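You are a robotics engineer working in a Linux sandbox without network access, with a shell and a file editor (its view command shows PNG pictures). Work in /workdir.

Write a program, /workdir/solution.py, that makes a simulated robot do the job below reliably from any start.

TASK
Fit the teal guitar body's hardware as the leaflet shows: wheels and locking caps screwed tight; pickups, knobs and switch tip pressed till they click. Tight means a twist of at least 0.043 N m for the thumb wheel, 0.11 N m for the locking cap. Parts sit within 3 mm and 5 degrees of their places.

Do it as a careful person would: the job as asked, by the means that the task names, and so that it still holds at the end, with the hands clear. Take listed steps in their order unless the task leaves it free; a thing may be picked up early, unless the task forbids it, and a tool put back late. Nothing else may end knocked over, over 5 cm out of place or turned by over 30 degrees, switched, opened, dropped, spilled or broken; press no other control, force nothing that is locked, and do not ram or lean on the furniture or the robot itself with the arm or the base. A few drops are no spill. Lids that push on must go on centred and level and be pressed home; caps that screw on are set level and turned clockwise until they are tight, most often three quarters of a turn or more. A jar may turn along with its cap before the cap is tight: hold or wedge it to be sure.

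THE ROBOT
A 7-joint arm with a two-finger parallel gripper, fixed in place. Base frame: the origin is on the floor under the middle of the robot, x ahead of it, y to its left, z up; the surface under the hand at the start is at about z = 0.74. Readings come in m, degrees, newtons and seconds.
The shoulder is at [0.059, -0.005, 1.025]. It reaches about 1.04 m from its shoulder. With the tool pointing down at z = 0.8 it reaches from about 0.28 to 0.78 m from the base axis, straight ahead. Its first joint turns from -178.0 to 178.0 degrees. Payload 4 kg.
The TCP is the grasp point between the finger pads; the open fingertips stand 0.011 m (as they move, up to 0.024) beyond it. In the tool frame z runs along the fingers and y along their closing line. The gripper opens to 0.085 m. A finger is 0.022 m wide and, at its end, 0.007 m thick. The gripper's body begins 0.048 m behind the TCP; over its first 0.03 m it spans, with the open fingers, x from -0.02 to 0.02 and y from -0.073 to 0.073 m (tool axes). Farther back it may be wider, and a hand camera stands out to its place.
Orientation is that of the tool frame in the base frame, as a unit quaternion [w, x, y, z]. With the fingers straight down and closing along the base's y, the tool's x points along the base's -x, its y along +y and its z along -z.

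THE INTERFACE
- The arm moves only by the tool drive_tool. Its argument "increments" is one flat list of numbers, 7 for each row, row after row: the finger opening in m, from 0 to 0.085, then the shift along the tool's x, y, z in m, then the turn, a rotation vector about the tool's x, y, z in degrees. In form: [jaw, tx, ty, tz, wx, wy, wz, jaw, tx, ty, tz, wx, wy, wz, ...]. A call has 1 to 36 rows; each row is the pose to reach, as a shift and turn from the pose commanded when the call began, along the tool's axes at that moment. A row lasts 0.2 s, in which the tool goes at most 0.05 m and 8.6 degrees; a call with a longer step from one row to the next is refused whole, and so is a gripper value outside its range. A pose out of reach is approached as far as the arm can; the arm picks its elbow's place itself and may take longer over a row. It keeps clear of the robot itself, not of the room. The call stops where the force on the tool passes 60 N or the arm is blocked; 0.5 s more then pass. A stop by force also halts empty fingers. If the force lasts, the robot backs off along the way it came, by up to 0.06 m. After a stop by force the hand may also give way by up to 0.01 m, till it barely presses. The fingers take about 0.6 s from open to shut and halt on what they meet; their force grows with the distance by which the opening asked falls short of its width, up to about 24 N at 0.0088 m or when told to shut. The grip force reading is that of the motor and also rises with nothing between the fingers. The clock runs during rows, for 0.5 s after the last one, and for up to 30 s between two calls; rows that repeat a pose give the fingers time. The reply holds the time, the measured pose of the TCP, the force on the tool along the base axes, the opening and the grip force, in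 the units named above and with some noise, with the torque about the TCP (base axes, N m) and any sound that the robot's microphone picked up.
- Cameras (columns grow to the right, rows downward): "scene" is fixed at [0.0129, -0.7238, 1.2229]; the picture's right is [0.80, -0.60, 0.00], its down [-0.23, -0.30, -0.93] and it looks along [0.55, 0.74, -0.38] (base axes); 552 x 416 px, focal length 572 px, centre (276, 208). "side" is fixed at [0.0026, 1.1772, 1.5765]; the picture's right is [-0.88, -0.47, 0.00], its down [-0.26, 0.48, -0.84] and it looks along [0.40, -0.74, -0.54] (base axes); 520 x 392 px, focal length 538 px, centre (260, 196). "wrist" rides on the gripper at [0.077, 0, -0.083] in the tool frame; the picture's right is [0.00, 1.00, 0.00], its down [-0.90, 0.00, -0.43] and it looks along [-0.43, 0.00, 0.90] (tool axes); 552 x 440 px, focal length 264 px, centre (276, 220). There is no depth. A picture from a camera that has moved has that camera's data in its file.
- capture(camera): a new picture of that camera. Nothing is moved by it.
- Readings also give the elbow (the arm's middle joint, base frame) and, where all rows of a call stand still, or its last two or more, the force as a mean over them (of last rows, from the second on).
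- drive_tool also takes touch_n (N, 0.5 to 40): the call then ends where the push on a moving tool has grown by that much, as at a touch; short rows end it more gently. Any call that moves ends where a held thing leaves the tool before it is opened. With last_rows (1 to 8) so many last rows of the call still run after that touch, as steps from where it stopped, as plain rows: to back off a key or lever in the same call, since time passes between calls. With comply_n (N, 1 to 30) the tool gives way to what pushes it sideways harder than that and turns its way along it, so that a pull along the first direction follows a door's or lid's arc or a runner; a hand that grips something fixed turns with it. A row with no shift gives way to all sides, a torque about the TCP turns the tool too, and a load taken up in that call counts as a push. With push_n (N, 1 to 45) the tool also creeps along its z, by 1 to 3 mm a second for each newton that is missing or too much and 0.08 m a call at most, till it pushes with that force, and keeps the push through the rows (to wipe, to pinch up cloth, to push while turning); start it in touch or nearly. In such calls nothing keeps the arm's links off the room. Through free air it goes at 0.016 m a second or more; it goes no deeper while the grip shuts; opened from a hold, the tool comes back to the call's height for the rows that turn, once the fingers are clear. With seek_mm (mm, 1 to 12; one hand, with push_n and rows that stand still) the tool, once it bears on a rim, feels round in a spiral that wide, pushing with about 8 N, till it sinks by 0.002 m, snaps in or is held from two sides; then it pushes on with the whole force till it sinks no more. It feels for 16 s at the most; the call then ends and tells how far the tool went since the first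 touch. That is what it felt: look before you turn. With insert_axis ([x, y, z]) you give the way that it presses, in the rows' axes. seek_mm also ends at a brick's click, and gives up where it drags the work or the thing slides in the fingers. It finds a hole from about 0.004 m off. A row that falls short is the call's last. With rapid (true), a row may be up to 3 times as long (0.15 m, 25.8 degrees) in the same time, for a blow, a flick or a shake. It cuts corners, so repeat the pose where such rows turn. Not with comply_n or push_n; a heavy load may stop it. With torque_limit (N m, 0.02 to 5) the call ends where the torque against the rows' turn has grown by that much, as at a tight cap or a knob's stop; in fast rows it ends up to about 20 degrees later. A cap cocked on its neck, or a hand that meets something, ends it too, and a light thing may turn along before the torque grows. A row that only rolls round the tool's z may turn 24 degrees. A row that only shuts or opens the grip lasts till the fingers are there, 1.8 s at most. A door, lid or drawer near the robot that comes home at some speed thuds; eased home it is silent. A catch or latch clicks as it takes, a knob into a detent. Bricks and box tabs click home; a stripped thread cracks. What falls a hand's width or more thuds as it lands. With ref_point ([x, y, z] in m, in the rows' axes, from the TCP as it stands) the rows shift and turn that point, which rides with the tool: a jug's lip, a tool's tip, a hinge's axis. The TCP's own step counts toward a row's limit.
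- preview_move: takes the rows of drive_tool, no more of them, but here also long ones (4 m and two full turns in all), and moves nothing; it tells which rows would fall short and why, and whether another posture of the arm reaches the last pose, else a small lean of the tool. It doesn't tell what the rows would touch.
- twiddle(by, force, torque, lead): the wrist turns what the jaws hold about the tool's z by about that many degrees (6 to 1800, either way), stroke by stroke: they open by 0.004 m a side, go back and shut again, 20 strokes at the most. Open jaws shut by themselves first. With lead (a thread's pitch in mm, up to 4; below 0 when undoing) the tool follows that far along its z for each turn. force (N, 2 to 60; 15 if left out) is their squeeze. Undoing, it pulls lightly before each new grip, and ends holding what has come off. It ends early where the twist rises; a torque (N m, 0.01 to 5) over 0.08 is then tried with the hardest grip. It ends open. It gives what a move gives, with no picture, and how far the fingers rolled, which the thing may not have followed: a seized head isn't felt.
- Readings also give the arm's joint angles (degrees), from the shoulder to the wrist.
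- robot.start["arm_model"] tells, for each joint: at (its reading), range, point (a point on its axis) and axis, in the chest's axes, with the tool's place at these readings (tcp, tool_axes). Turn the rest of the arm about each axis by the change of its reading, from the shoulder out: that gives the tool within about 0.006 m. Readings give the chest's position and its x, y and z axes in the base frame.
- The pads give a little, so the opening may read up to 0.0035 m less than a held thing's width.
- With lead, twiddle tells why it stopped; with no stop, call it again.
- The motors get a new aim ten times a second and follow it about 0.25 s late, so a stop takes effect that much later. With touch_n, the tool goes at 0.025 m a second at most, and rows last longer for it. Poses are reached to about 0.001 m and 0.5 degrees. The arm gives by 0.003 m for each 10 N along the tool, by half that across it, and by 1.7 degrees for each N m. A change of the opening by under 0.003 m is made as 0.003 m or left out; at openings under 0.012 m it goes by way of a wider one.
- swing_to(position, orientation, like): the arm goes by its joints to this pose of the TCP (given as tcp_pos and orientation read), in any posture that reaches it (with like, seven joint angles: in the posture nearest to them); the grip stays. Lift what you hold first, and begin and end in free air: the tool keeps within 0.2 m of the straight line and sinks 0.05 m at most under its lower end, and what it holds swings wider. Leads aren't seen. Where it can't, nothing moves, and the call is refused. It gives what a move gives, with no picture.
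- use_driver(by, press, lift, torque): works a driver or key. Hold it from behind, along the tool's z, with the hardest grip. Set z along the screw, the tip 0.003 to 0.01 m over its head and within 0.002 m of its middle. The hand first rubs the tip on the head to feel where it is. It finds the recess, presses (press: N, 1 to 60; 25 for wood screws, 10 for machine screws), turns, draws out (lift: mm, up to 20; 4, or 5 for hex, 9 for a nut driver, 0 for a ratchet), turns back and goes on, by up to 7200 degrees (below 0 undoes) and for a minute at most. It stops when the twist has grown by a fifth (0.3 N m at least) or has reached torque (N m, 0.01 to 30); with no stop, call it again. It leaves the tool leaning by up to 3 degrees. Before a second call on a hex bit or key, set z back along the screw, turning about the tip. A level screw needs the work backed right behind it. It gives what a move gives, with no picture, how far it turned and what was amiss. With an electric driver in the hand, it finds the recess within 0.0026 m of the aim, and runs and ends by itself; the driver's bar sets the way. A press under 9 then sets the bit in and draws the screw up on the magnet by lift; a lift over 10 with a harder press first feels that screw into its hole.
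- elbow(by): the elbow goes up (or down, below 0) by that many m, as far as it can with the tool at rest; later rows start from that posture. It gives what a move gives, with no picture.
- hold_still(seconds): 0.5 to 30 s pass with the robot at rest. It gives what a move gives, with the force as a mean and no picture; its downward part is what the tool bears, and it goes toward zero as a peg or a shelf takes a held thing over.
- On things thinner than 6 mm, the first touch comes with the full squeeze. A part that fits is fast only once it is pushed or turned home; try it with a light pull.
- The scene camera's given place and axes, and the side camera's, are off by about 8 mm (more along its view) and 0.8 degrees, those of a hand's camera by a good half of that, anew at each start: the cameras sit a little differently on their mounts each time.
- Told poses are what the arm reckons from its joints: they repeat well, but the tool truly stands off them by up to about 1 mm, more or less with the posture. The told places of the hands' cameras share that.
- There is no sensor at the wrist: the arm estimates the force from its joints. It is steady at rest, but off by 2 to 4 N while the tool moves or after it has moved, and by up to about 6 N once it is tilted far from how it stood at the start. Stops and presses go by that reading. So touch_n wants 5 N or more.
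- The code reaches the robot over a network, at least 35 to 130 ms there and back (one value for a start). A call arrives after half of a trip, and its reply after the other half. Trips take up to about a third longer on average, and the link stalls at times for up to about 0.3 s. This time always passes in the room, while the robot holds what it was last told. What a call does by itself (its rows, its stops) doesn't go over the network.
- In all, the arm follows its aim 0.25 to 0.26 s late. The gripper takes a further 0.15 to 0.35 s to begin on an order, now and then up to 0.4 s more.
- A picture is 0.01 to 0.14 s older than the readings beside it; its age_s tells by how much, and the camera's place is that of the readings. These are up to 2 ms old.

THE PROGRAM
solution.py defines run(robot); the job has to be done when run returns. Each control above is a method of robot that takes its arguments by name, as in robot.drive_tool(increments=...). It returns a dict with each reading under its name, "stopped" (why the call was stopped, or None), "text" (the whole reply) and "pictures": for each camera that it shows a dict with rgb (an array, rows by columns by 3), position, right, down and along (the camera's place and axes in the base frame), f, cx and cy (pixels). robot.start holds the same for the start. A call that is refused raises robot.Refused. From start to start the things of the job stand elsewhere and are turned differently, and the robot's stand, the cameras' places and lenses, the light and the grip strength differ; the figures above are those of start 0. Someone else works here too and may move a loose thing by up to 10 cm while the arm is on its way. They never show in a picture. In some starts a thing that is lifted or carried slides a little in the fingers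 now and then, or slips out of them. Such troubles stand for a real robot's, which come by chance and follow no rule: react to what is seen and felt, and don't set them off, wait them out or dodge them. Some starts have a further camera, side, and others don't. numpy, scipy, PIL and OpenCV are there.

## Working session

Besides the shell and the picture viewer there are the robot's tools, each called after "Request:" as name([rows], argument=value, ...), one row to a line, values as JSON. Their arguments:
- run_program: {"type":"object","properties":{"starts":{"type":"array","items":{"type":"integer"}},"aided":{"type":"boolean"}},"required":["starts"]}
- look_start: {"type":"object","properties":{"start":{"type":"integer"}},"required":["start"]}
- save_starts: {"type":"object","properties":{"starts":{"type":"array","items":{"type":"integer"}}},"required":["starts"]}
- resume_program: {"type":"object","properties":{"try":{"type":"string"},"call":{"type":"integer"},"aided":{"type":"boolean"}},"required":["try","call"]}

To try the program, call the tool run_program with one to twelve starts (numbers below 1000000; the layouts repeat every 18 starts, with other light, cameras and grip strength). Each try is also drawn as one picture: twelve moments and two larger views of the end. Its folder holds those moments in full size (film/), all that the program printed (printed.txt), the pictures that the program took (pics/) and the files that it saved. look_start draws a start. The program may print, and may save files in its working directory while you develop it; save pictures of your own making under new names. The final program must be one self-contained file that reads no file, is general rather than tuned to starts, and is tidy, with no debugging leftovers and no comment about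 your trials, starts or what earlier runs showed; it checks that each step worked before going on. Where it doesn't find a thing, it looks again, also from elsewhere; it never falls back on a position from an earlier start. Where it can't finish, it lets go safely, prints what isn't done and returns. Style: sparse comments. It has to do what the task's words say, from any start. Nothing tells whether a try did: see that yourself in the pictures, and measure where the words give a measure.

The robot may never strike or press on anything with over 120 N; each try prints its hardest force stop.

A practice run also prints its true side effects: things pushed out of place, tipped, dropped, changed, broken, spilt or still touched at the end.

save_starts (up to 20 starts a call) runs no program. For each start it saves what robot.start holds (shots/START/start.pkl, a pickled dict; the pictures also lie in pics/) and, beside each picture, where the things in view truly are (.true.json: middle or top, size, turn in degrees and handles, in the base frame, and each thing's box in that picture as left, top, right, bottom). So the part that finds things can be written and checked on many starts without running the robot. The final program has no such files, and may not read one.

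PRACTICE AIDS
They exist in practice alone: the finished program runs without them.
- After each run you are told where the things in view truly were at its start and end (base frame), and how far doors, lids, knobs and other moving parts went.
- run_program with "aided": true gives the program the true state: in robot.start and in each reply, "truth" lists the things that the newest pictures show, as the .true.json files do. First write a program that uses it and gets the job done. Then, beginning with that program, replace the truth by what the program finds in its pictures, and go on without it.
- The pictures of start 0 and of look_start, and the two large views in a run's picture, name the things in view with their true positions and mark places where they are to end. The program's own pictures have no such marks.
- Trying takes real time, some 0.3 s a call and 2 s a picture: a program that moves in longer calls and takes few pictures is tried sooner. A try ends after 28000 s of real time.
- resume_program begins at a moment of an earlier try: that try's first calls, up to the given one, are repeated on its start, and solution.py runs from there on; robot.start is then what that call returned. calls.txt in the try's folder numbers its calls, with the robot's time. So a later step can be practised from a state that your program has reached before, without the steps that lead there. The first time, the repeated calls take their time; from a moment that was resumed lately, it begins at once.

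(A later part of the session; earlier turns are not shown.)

```bash
cd /workdir && ls && wc -l src/*.py && cat src/i_fit.py
```

```text
ba.py
build.py
dev.py
ds.py
ds1.log
e1.py
e2.py
e3.py
e4.py
ed.py
fits.pkl
fk.py
geo1.py
geo2.pkl
geo2.py
geo3.py
geo4.py
geo5.py
hyp18.pkl
hyp19.pkl
hyp20.pkl
hyp21.pkl
hyp22.pkl
hyp23.pkl
hyp28.pkl
hyp30.pkl
hyp31.pkl
hyp34.pkl
lg.sh
lib0.py
log.txt
mont.py
o1.txt
o2.txt
outline.npy
parts18.pkl
parts19.pkl
parts20.pkl
parts21.pkl
parts22.pkl
parts23.pkl
parts28.pkl
parts30.pkl
parts31.pkl
parts34.pkl
pics
res0.pkl
res1.pkl
runs
seat.pkl
seq.pkl
shots
showp.py
sm.py
sol_018_dev.py
solution.py
src
src_018
src_bak1
src_bak2
start0
t1.py
t10.py
t11.py
t12.py
t13.py
t14.py
t15.py
t16.py
t17.py
t18.py
t19.py
t2.py
t20.py
t21.py
t22.py
t23.py
t3.py
t30.py
t31.py
t32.py
t33.py
t34.py
t35.py
t36.py
t37.py
t38.py
t39.py
t4.py
t5.py
t6.py
t7.py
t8.py
t9.py
t_collect.py
t_collect2.py
t_dev.py
t_exp.py
t_mech.py
t_tq.py
tab.py
v
  185 src/a_core.py
  234 src/b_body.py
  160 src/c_table.py
   67 src/d_hand.py
  165 src/e_parts.py
  176 src/f_match.py
  151 src/g_grasp.py
  172 src/h_work.py
  317 src/i_fit.py
 1627 total
# ---------------------------------------------------------------- fitting

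class Seat:
    """A part's place on the body. Heights of its underside: on the rim, slipped on, and home (mm)."""

    def __init__(self, kind, x, y, rim, loose, home, twist=None, push=None):
        self.kind, self.shape, self.x, self.y = kind, KINDS[kind][0], x, y
        self.rim, self.loose, self.home = MM * rim, MM * loose, MM * home
        self.twist, self.push = twist, push

    def pose(self, body, height=None):
        height = self.home if height is None else height
        return body.at(self.x, self.y) + (height + self.shape.height / 2) * UP, body.R


# In the leaflet's order.
SEATS = [*(Seat("thumb wheel", -48, y, 20, 4.7, 2.3, twist=0.06) for y in (37, -37)),
         Seat("saddle bridge", -48, 0, 20, 10.5, 10.5),
         Seat("stop tailpiece", -96, 0, 24, 4.2, 4.2),
         *(Seat("locking cap", -96, y, 24, 19.3, 16.2, twist=0.15) for y in (41, -41)),
         Seat("black pickup", 0, 0, 0, -16, -17, push=26),
         Seat("cream pickup", 92, 0, 0, -16, -17, push=26),
         *(Seat("volume knob", x, y, 10, 4.5, 3.1, push=18) for x, y in ((-38, -90), (-70, -130))),
         *(Seat("tone knob", x, y, 10, 4.5, 3.1, push=18) for x, y in ((-100, -87), (-134, -121))),
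         Seat("switch tip", *SWITCH, 18, 14.7, 7.8, push=18)]


def likely_middle(stops):
    """The best guess at a seat's middle, from the places where the part has stopped short on it.

    The lead-in is a cone: the nearer the part is to the middle, the deeper it stops.
    """
    spots, stops = MM * np.moveaxis(np.mgrid[-4:4.1:0.2, -4:4.1:0.2], 0, -1), np.reshape(stops, (-1, 3))
    apart, belief = norm(spots[:, :, None] - stops[:, :2], axis=-1), 0
    prior = (1 + (norm(spots, axis=-1) / 0.0018) ** 2) ** -2.5 * (1 - 0.8 * np.exp(-(apart / 0.0006) ** 2)).prod(-1)
    for slope, weight in ((1, 1), (0.5, 0.2), (0, 0.02)):
        apex = stops[:, 2] - slope * np.minimum(apart, 0.0025)
        misfit = apex - apex.sum(-1, keepdims=True) / max(len(stops), 1)
        belief += weight * prior * ((1 + (misfit / 0.0005) ** 2) ** -2.5).prod(-1)
    return np.r_[spots.reshape(-1, 2)[cv2.GaussianBlur(belief, (0, 0), 2).argmax()], 0]


class Fitter(Bench):
    def __init__(self, robot):
        super().__init__(robot)
        self.last, self.doubted = None, np.zeros(3)

    def forget(self, part):
        self.parts.remove(part)
        self.last = part.p

    def held_pose(self):
        return self.arm.p + self.arm.R @ self.grasp.offset, self.arm.R @ self.grasp.axes

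    def look_in_hand(self):
        """A picture, with how far along the tool's x it shows the held part off its place, and how clearly."""
        view, shape = self.shot(), self.held.shape
        view.hand = self.arm.p, self.arm.R, self.arm.width
        p, R = self.held_pose()
        if shape.round:
            R = self.arm.R * (-1, 1, -1)
        else:
            R = R * np.sign(R[:, 0] @ self.arm.R[:, 1]) ** np.array([1, 1, 0])
        stiffness = (100, 2000, 5000) if shape.round else (2000, 100, 5000)
        q, S = refine([view], shape, p, R, stiffness=stiffness + (300,) * 3)
        return view, (q - p) @ self.arm.R[:, 0], evidence([view], shape, q, S)[0]

    def feel_down(self, p, step=0.002, force=5):
        """Moves to a point until something is touched; returns how far short it ended."""
        self.arm.move(p, step=step, touch_n=force)
        if self.held and self.arm.width < self.grasp.width - 0.005 or "left the tool" in (self.arm.stopped or ""):
            raise Trouble("the part slipped out")
        return self.arm.p[2] - p[2]

    def pick(self, part, grasp):
        arm = self.arm
        away = unit(UP - grasp.R[2, 1] * grasp.R[:, 1])
        arm.jaw = grasp.jaw
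        self.travel(grasp.p + 0.035 * away, grasp.R)
        view = self.shot()
        view.hand, view.scene = (arm.p, arm.R, arm.width), self.heights(part)
        p, R = refine([view], part.shape, part.p, part.R, (3, 2, 1.5), (500, 500, 2000, 100, 100, 100))
        there = norm(p - part.p) < 0.002 and evidence([view], part.shape, p, R)[0] > part.shape.sure - 0.1
        if not there and norm(part.p - self.doubted) > 0.0015:
            self.doubted = part.p
            self.forget(part)
            return False
        part.tried.append(grasp.R)
        self.go(arm.path([(grasp.p + 0.018 * away, grasp.R)]))
        short = self.feel_down(grasp.p, 0.004, 7)
        if arm.stopped:
            arm.move(arm.p + (0.001 if short < 0.003 else 0.03) * away)
        if short < 0.003:
            arm.grip(0)
            if abs(arm.width - grasp.width) < (0.002 if grasp.straight else 0.005):
                grasp.offset = grasp.offset + (grasp.p - arm.p) @ arm.R * (1, 0, 1)
                self.held, self.grasp = part, grasp
                return True
            arm.grip(grasp.jaw)
            arm.move(arm.aim_p + 0.03 * away)
        self.forget(part)
        return False

    def release(self):
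        """Opens the jaws and draws the hand back."""
        arm, part = self.arm, self.held
        rolled = abs(arm.R[2, 1]) > 0.3
        part.place(*self.held_pose())
        self.held = None
        if rolled:
            arm.move(arm.p + 0.001 * UP)
        arm.grip(arm.width + (0.0045 if rolled else 0.01))
        arm.move(arm.aim_p + 0.03 * (-arm.R[:, 2] if rolled else UP), step=0.004 if rolled else 0.01)

    def put_down(self):
        """Sets the held part down on a free place, upright if the grasp allows it."""
        part, table = self.held, self.table
        busy = (table.odd > 0.04) | (table.clutter > 0) | grown(~table.top, 0.04)
        rest = plan_rest(part.shape, self.grasp, self.heights(), busy, self.arm.p)
        if rest is None:
            raise Trouble("there is no free place to put the part down")
        p, R = rest
        self.travel(p + 0.012 * UP, R)
        self.feel_down(p - 0.005 * UP)
        self.release()
        self.forget(part)

    def fetch(self, kind):
        """Ends holding a part of this kind upright and from above; first stands it up if need be."""
        tried = []
        for _ in range(16):
            if abs(self.arm.joints[2]) > 25:
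                self.rise()
            if self.last is not None:
                near, self.last = self.last, None
                if not self.look_at(near) and not self.loose(kind):
                    self.search(lambda: self.loose(kind), near)
            if not self.loose(kind):
                self.search(lambda: self.loose(kind))
            if not self.loose(kind):
                raise Unfinished(f"no {kind} was found")
            plans = [(part, plan_grasp(part, self.heights(part), tried)) for part in self.loose(kind)]
            part, grasp = max(plans, key=lambda plan: (plan[1] is not None, plan[1] and plan[1].straight, plan[0].score))
            if grasp is None:
                raise Unfinished(f"the {kind} cannot be gripped")
            if not self.pick(part, grasp):
                tried += part.tried
            elif grasp.straight:
                return
            else:
                self.put_down()
                tried = []
        raise Unfinished(f"the {kind} could not be picked up")

    def hand_over(self, seat, height, offset):
        """The tool pose that has the part over its seat, turned so that the hand has room."""
        p, R = seat.pose(self.body, height)
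        heights, hand = cv2.dilate(self.heights(), disc(0.003)), hand_points(seat.shape.width + 0.012)
        low = seat.pose(self.body)[0] + offset[2] * UP
        yaws = azimuth(p) + np.arange(-90, 91, 15) if seat.shape.round else heading(R[:, 0]) + np.array([-90, 90])
        yaw = min(yaws, key=lambda yaw: abs(wrap(yaw - azimuth(p))) / 1e5
                  - min(clearance(heights, low, tool_axes(yaw), hand), 0) * seat.shape.round)
        return p - tool_axes(yaw) @ offset, tool_axes(yaw)

    def set_on(self, seat):
        """Carries the held part to its seat and feels it on; False if it had to be put down again."""
        arm, grasp = self.arm, self.grasp
        _, before, clear = self.look_in_hand()
        self.travel(*self.hand_over(seat, seat.rim + 0.012, grasp.offset))
        view, after, still = self.look_in_hand()
        if abs(arm.width - grasp.width) > 0.002 or abs(after - before) > 0.0013 or still < min(0.75 * clear, 0.55):
            self.put_down()
            return False
        self.held.place(*self.held_pose())
        if not self.measure_body([view], (6, 3, 2, 2)):
            self.put_down()
            self.search()
            return False
        grasp.offset = grasp.offset + ((before + after) / 4, 0, 0)
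        rim, R = self.hand_over(seat, seat.rim, grasp.offset)
        arm.clicked, stops = False, []
        for _ in range(24):
            aim = rim + likely_middle(stops)
            self.go(arm.path([(aim + 0.003 * UP, R)]))
            self.feel_down(aim + (seat.loose - seat.rim - 0.003) * UP, force=10 if seat.shape.round else 5)
            if arm.p[2] < rim[2] - min(0.005, 0.55 * (seat.rim - seat.loose)):
                return True
            stops.append(arm.p - rim)
            self.go(arm.path([(arm.p + 0.003 * UP, R)]))
        self.put_down()
        return False

    def press(self, force):
        for force in (force, force + 5):
            for _ in range(2):
                if not self.arm.clicked:
                    self.arm.drive([(self.arm.aim_p, self.arm.aim_R)] * 5, push_n=force)
        return self.arm.clicked

    def press_on_top(self, seat, height):
        """Presses a part that is on its seat with the shut fingertips."""
        arm = self.arm
        top, R = self.hand_over(seat, height, (tip_length(0) + seat.shape.height / 2) * UP)
        arm.jaw = 0.0
        self.travel(top + 0.012 * UP, R)
        self.feel_down(top - 0.004 * UP)
        self.press(seat.push + 10)
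        arm.move(arm.p + 0.03 * UP)

    def screw(self, seat, height):
        """Turns a part that is on its thread until it is tight."""
        arm, shape = self.arm, seat.shape
        p, R = self.hand_over(seat, height, (tip_length(shape.width) + shape.grip[0]) * UP)
        arm.jaw = shape.width + 0.01
        if norm(p - arm.p) > 0.02:
            self.travel(p + 0.02 * UP, R)
        self.go(arm.path([(np.r_[p[:2], arm.aim_p[2]], R)]))
        self.feel_down(p, 0.004, 7)
        for _ in range(4):
            text = arm.read(self.robot.twiddle(by=1200, force=15, torque=seat.twist, lead=0.8))["text"]
            if "stopped" in text:
                break
        tight = "twist at the wrist rose" in text
        if tight:
            arm.read(self.robot.twiddle(by=25, force=15, torque=1.5 * seat.twist, lead=0.8))
        arm.grip(shape.width + 0.012)
        arm.move(arm.p + 0.035 * UP)
        unwound = arm.joints[6]
        arm.drive([(arm.aim_p, turn(UP, -a) @ arm.aim_R) for a in np.linspace(0, unwound, 11)[1:]])
        return tight

    def height_on(self, seat):
        """The height at which a part sits level on its seat, or None if none does."""
        shape = seat.shape
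        views = self.close_ups(seat.pose(self.body)[0], shape.reach)
        part = Part(seat.kind, *seat.pose(self.body))
        self.parts.append(part)
        measured = self.measure_body(views, (5, 3, 2))
        self.parts.remove(part)
        if not measured:
            self.search()
            return None
        for view in views:
            view.scene = cv2.erode(self.heights(), disc(0.003))
        fits = [refine(views, shape, *seat.pose(self.body, height))
                for height in np.arange(seat.home, seat.loose + 0.004, 0.003)]
        p, R = max(fits, key=lambda fit: evidence(views, shape, *fit)[0])
        home = seat.pose(self.body)[0]
        self.fitinfo = (evidence(views, shape, p, R)[0], ((p - home) / MM).round(1), angle_between(R[:, 2], UP))
        if evidence(views, shape, p, R)[0] > shape.sure - 0.06 and norm((p - home)[:2]) < 0.002 and angle_between(R[:, 2], UP) < 5:
            return seat.home + p[2] - home[2]
        return None

    def fit(self, seat):
        arm, height, fast = self.arm, None, False
        for _ in range(14):
            try:
                if height is None:
                    self.fetch(seat.kind)
                    if not self.set_on(seat):
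                        continue
                    part, height = self.held, seat.loose
                    fast = self.press(seat.push) if seat.push else not seat.twist
                    if seat.twist:
                        self.held = None
                        arm.grip(arm.width + 0.01)
                    else:
                        self.release()
                    self.parts.remove(part)
                    if seat.twist:
                        fast = self.screw(seat, height)
                elif seat.twist:
                    fast = self.screw(seat, height)
                elif seat.push:
                    self.press_on_top(seat, height)
                    fast = True
                height = self.height_on(seat)
                if height is None or not (seat.twist or seat.push) and abs(height - seat.home) > 0.0018:
                    height, self.last = None, seat.pose(self.body)[0]
                elif fast and abs(height - seat.home) < 0.0018:
                    self.parts.append(Part(seat.kind, *seat.pose(self.body)))
                    self.parts[-1].seat = seat
                    return
            except Trouble:
                height = None
                self.recover()
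        raise Unfinished(f"the {seat.kind} would not go home")

    def recover(self):
        """After a stop or a drop: sets down what is still held, and gets the hand clear."""
        arm, part = self.arm, self.held
        if part and arm.width > self.grasp.width - 0.005 and "left the tool" not in (arm.stopped or ""):
            arm.move(arm.p + 0.02 * UP)
            try:
                return self.put_down()
            except Trouble:
                arm.move(np.r_[arm.p[:2], TABLE], step=0.005, touch_n=5)
        if self.held:
            part.place(*self.held_pose())
            part.p[2] = read_map(self.heights(), part.p) + 0.007
            self.held = None
            arm.grip(self.grasp.width + 0.01)
            self.forget(part)
        arm.move(arm.p + 0.04 * UP)


def run(robot):
    fitter, left = Fitter(robot), list(SEATS)
    try:
        fitter.search(lambda: all(len(fitter.loose(kind)) >= count for kind, (_, _, count) in KINDS.items()))
        while left:
            fitter.fit(left[0])
            left.pop(0)
    except (Trouble, Unfinished, robot.Refused) as trouble:
        print(f"Stopped: {trouble}. Not fitted: {', '.join(seat.kind for seat in left)}.")
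        fitter.recover()
    fitter.rise()
```

```bash
cd /workdir && cat src/a_core.py src/h_work.py
```

```text
"""Fits the guitar's hardware in the leaflet's order, seeing with the wrist camera.

Lengths are in metres unless they are multiplied by MM; angles are in degrees.
"""
from itertools import product

import cv2
import numpy as np
from numpy.lib.stride_tricks import sliding_window_view
from numpy.linalg import norm
from scipy import ndimage
from scipy.interpolate import CubicSpline
from scipy.spatial import ConvexHull
from scipy.spatial.transform import Rotation

MM = 0.001
UP = np.array([0.0, 0.0, 1.0])
TABLE = 0.74
CRUISE = 0.87
SHOULDER = np.array([0.06, 0.0, 1.025])
UPPER_ARM, FOREARM, HAND = 0.4208, 0.3143, 0.3095
CAMERA = np.array([0.077, 0.0, -0.083])


class Trouble(Exception):
    """A step did not work, and may be tried again."""


class Unfinished(Exception):
    """The job cannot go on."""


# ---------------------------------------------------------------- geometry

def unit(v):
    return v / np.maximum(norm(v, axis=-1, keepdims=True), 1e-12)


def turn(axis, angle):
    return Rotation.from_rotvec(np.asarray(axis, float) * np.radians(angle)).as_matrix()


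def spin(vector):
    return cv2.Rodrigues(np.asarray(vector, float))[0]


def rotvec(R):
    return Rotation.from_matrix(R).as_rotvec()


def angle_between(a, b):
    return float(np.degrees(np.arccos(np.clip(unit(a) @ unit(b), -1, 1))))


def wrap(angle, period=360):
    return (angle + period / 2) % period - period / 2


def heading(v):
    return float(np.degrees(np.arctan2(v[1], v[0])))


def bearing(angle):
    return np.array([np.cos(np.radians(angle)), np.sin(np.radians(angle)), 0.0])


def azimuth(p):
    return heading(np.asarray(p)[:2] - SHOULDER[:2])


def tool_axes(yaw, tilt=0.0):
    """Fingers down with the camera towards yaw; a tilt swings the fingers that way."""
    return turn(UP, yaw) @ turn([0, -1, 0], tilt) @ np.diag([1.0, -1.0, -1.0])


def tip_length(jaw):
    """How far the fingertips stand beyond the TCP at an opening."""
    return float(np.interp(jaw, [0, 0.012, 0.025, 0.04, 0.06, 0.085],
                           [0.024, 0.0243, 0.0239, 0.0222, 0.0186, 0.011]))


def posture(p, R):
    """Joint angles for a pose with the elbow up, or None if it is out of easy reach."""
    wrist = p - HAND * R[:, 2] - SHOULDER
    d = norm(wrist)
    if not 0.29 < d < 0.722 or wrist[0] < 0.1:
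        return None
    j1 = heading(wrist)
    j4 = np.degrees(np.arccos((d * d - UPPER_ARM ** 2 - FOREARM ** 2) / (2 * UPPER_ARM * FOREARM)))
    j2 = angle_between(wrist, UP) - np.degrees(np.arcsin(FOREARM * np.sin(np.radians(j4)) / d))
    M = (turn(UP, j1) @ turn([0, 1, 0], j2 + j4)).T @ R @ np.diag([-1.0, -1.0, 1.0])
    j6 = np.degrees(np.arccos(np.clip(M[2, 2], -1, 1)))
    j5, j7 = -heading(M[:2, 2]), -heading([-M[2, 0], M[2, 1]])
    if not 14 < j6 < 112 or abs(j5) > 125 or abs(j7) > 150:
        return None
    return [j1, j2, 0.0, j4, j5, j6, j7]


# ---------------------------------------------------------------- the arm

class Arm:
    """Moves the tool to poses in the base frame and keeps the last readings."""

    def __init__(self, robot):
        self.robot = robot
        self.jaw, self.clicked = 0.085, False
        self.read(robot.start)

    def read(self, reply, aim=None):
        self.reply = reply
        w, x, y, z = reply["orientation"]
        self.p = np.array(reply["tcp_pos"], float)
        self.R = Rotation.from_quat([x, y, z, w]).as_matrix()
        self.width = reply["grip_width"]
        self.joints = reply["joint angles"]
        self.stopped = reply["stopped"]
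        self.clicked |= any(line.startswith("heard") and ("snap" in line or "click" in line)
                            for line in reply["text"].splitlines())
        # Rows count from the commanded pose, which the readings only scatter around.
        if aim is None or self.stopped or norm(aim[0] - self.p) > 2.5 * MM:
            self.aim_p, self.aim_R = self.p, self.R
        else:
            self.aim_p = aim[0] + 0.2 * (self.p - aim[0])
            self.aim_R = aim[1] @ spin(0.2 * rotvec(aim[1].T @ self.R))
        return reply

    def row(self, p, R, jaw):
        shift = self.aim_R.T @ (p - self.aim_p)
        return [float(v) for v in (jaw, *shift, *np.degrees(rotvec(self.aim_R.T @ R)))]

    def drive(self, poses, **options):
        for k in range(0, len(poses), 36):
            rows = [v for p, R in poses[k:k + 36] for v in self.row(p, R, self.jaw)]
            reply = self.robot.drive_tool(increments=rows, **options)
            self.read(reply, None if "push_n" in options else poses[k:k + 36][-1])
            if self.stopped:
                break
        return self.reply

    def path(self, goals, step=0.04, swing=8.0, start=None):
        poses, (p0, R0) = [], start or (self.aim_p, self.aim_R)
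        for p, R in goals:
            p = np.asarray(p, float)
            n = max(norm(p - p0) / step, np.degrees(norm(rotvec(R0.T @ R))) / swing, 1)
            poses += between(p0, R0, p, R, int(np.ceil(n)))
            p0, R0 = p, R
        return poses

    def move(self, p=None, R=None, jaw=None, step=0.04, **options):
        if jaw is not None:
            self.jaw = float(np.clip(jaw, 0, 0.085))
        goal = (self.aim_p if p is None else p, self.aim_R if R is None else R)
        return self.drive(self.path([goal], step), **options)

    def grip(self, jaw):
        self.jaw = float(np.clip(jaw, 0, 0.085))
        return self.drive([(self.aim_p, self.aim_R)] * 3)

    def swing(self, p, R):
        x, y, z, w = Rotation.from_matrix(R).as_quat().tolist()
        self.read(self.robot.swing_to(position=[float(v) for v in p], orientation=[w, x, y, z],
                                      like=[float(v) for v in posture(p, R)]))

    def picture(self):
        return self.robot.capture(camera="wrist")["pictures"]["wrist"]


def between(p0, R0, p1, R1, n):
    """Poses from one to another; the turn about the vertical keeps the camera off the robot's side."""
    def split(p, R):
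        lean = np.cross(-UP, R[:, 2])
        lean = unit(lean) * np.arctan2(norm(lean), -R[2, 2])
        return lean, azimuth(p) + wrap(heading((spin(-lean) @ R)[:, 0]) - azimuth(p))

    (lean0, yaw0), (lean1, yaw1) = split(p0, R0), split(p1, R1)
    if abs(wrap(yaw1 - yaw0)) < 30:
        yaw1 = yaw0 + wrap(yaw1 - yaw0)
    n = max(n, int(np.ceil((abs(yaw1 - yaw0) + np.degrees(norm(lean1 - lean0))) / 8.3)))
    return [(p0 + t * (p1 - p0), spin(lean0 + t * (lean1 - lean0)) @ tool_axes(yaw0 + t * (yaw1 - yaw0)))
            for t in np.arange(1, n + 1) / n]


def camera_pose(eye, yaw, tilt):
    R = tool_axes(yaw, tilt)
    return np.asarray(eye, float) - R @ CAMERA, R
# ---------------------------------------------------------------- looking and travelling

class Bench:
    """What is known of the work place, and how to get about in it."""

    def __init__(self, robot):
        self.robot, self.arm = robot, Arm(robot)
        self.mount = np.zeros(6)
        self.body = self.table = self.held = self.grasp = None
        self.parts, self.empty, self.surveys, self.measured = [], [], 0, False

    def heights(self, without=None):
        heights = self.table.heights(self.body)
        for part in self.parts:
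            if part is not without and part is not self.held:
                part.stamp(heights)
        return heights

    def travel(self, p, R):
        """Goes to a pose, keeping just above whatever lies on the way."""
        arm, (points, margins) = self.arm, hand_points(self.arm.jaw if self.held is None else self.arm.width)
        heights, gap = np.maximum(self.heights(), TABLE + 0.055), 0.012
        if self.held:
            load = self.held.shape.P @ self.grasp.axes.T + self.grasp.offset
            points, margins = np.vstack([points, load]), np.r_[margins, np.zeros(len(load))]
            heights, gap = np.maximum(self.heights(), TABLE + BODY_HEIGHT), 0.008
        heights, start = cv2.dilate(heights, disc(0.012)), (arm.aim_p, arm.aim_R)
        ends = np.array([start[0], p]) - SHOULDER
        stops = np.linspace(*[(heading(e), norm(e[:2]), e[2]) for e in ends],
                            2 + int(abs(heading(ends[0]) - heading(ends[1])) / 35))
        routes = []
        for limit in (None, 0.6, 0.45):
            via = [(SHOULDER + bearing(b) * np.clip(r, 0.36, limit or 0.7) + z * UP, tool_axes(b)) for b, r, z in stops]
            poses = [start] + arm.path([*(via if limit else via[1:-1]), (p, R)], 0.02)
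            need = np.array([q[2] + max(gap - clearance(heights, q, S, (points, margins)), 0) for q, S in poses])
            apart = np.abs(np.arange(len(poses))[:, None] - np.arange(len(poses)))
            z = (need - 0.015 * np.maximum(apart - 1, 0)).max(1)
            poses = [(np.r_[q[:2], height], S) for (q, S), height in zip(poses, z)]
            misses = sum(posture(q, S) is None for q, S in poses[1:])
            routes.append((misses + z.max() / 0.05 + len(poses) / 10, len(routes), poses))
        poses = min(routes)[2]
        step = 0.02 if self.held else 0.04
        self.go(arm.path([poses[0], *poses[1::1 if self.held else 2], poses[-1], (p, R)], step))

    def go(self, poses):
        self.arm.drive(poses)
        if self.arm.stopped:
            raise Trouble(self.arm.stopped.split(";")[0])

    def shot(self):
        self.arm.move()
        return View(self.arm.picture(), self.mount)

    def rise(self):
        """Lifts the empty hand, and brings the arm back to its usual posture."""
        arm = self.arm
        arm.move(np.r_[arm.aim_p[:2], max(arm.aim_p[2], 1.0)], jaw=0.085)
        side = np.clip(azimuth(arm.p), -50, 50)
        try:
            arm.swing(SHOULDER + 0.38 * bearing(side), tool_axes(side))
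        except self.robot.Refused:
            arm.move(SHOULDER + 0.38 * bearing(side), tool_axes(side))

    def map_table(self):
        """Looks over the whole table, each time from other places."""
        arm, views = self.arm, []
        self.rise()
        shift, self.surveys = (0, 7, -7, 3, -3)[self.surveys % 5], self.surveys + 1
        sweep = np.linspace(55, -55, 6) * np.sign(azimuth(arm.p) or 1)
        for k, (radius, tilt) in enumerate(((0.38, 10), (0.53, 20), (0.66, 33))):
            for side in sweep * (-1) ** k + shift:
                arm.move(*camera_pose(SHOULDER + radius * bearing(side) + 0.085 * UP, side, tilt))
                views.append(self.shot())
        arm.move(SHOULDER + 0.45 * bearing(side), tool_axes(side))
        body = find_body(views)
        if body is None or body.fit(views, (12, 8, 5, 3, 2), self.mount.copy()) < 0.4:
            raise Trouble("the guitar body was not found")
        self.table = Table(views, body)
        if not self.measured or norm(body.p - self.body.p) > 0.004 or np.trace(body.R.T @ self.body.R) < 2.999:
            self.body, self.measured = body, False
            self.calibrate()

    def calibrate(self):
        """Measures the body and the camera's mount together, from all round."""
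        for part in self.parts:
            if part.seat:
                part.place(*part.seat.pose(self.body))
        middle, views = self.body.p - (0.02, 0, 0), []
        heights, hand = self.heights(), hand_points(0.085)
        for yaw, tilt, z in ((-115, 0, 0.18), (-90, 30, 0.12), (-40, 0, 0.18), (0, 0, 0.08),
                             (40, 0, 0.18), (90, 30, 0.12), (115, 0, 0.18)):
            p, R = middle + z * UP, tool_axes(azimuth(middle) + yaw, tilt)
            if posture(p, R) and clearance(heights, p, R, hand) > 0.015:
                self.travel(p, R)
                views.append(self.shot())
        mount = self.mount.copy()
        if len(views) < 3 or not self.measure_body(views, (12, 8, 5, 3, 2, 2), mount):
            raise Trouble("the guitar body could not be measured")
        self.mount, self.measured = mount, True

    def measure_body(self, views, reaches, mount=None):
        scene = np.zeros(GRID.shape[:2], np.float32)
        for part in self.parts:
            part.stamp(scene)
        for view in views:
            view.scene = cv2.dilate(scene, disc(0.003))
        body = Body(self.body.p, self.body.R)
        if body.fit(views, reaches, mount) < 0.4:
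            return False
        self.body = body
        return True

    def close_ups(self, target, size=0.03, twist=0):
        poses = viewpoints(target, self.heights(), size, twist)
        poses.sort(key=lambda pose: wrap(heading(pose[1][:, 0]) - azimuth(target)))
        if wrap(heading(self.arm.R[:, 0]) - azimuth(self.arm.p)) > 0:
            poses.reverse()
        views = []
        for p, R in poses:
            self.arm.jaw = 0.085
            self.travel(p, R)
            views.append(self.shot())
        return views

    def look_at(self, target, lenience=0.0):
        """Adds the parts that lie at a place to those known; in doubt it looks from more sides."""
        views, known = [], len(self.parts)
        for twist in (0, 45):
            views += self.close_ups(target, twist=twist)
            again, ground = len(views) < 3, self.table.heights(self.body)
            for part in recognise(views, target, ground, self.heights(), self.parts) if len(views) > 1 else []:
                margin = part.score - part.shape.sure
                if not twist and (len(views) < 3 or margin < 0.08 or not part.upright):
                    target, again = target if again else part.p, True
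                elif margin > -lenience * self.lacks(part.kind):
                    if part.upright:
                        part.level()
                    self.parts.append(part)
            if not again:
                break
        return self.parts[known:]

    def lacks(self, kind):
        return sum(part.kind == kind for part in self.parts) < KINDS[kind][2]

    def loose(self, kind):
        return [part for part in self.parts if part.kind == kind and not part.seat]

    def search(self, done=lambda: True, near=None):
        """Maps the table and looks closely at what stands out, until a condition holds."""
        for patience in (6, 8, 14, 40):
            before, thorough = self.table, patience == 40
            if thorough:
                self.empty = []
            try:
                self.map_table()
                for blob in self.table.blobs(before, near):
                    if done() or not patience:
                        break
                    if (all(part.distance(blob) > (-0.003 if thorough else 0.008) for part in self.parts)
                            and all(norm(blob - place) > 0.012 for place in self.empty)):
                        self.empty.append(blob)
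                        if self.look_at(blob, 0.05 * thorough):
                            self.empty.pop()
                        else:
                            patience -= 1
            except Trouble:
                continue
            if done():
                return
        if not self.measured:
            raise Unfinished("the guitar body was not found")
```

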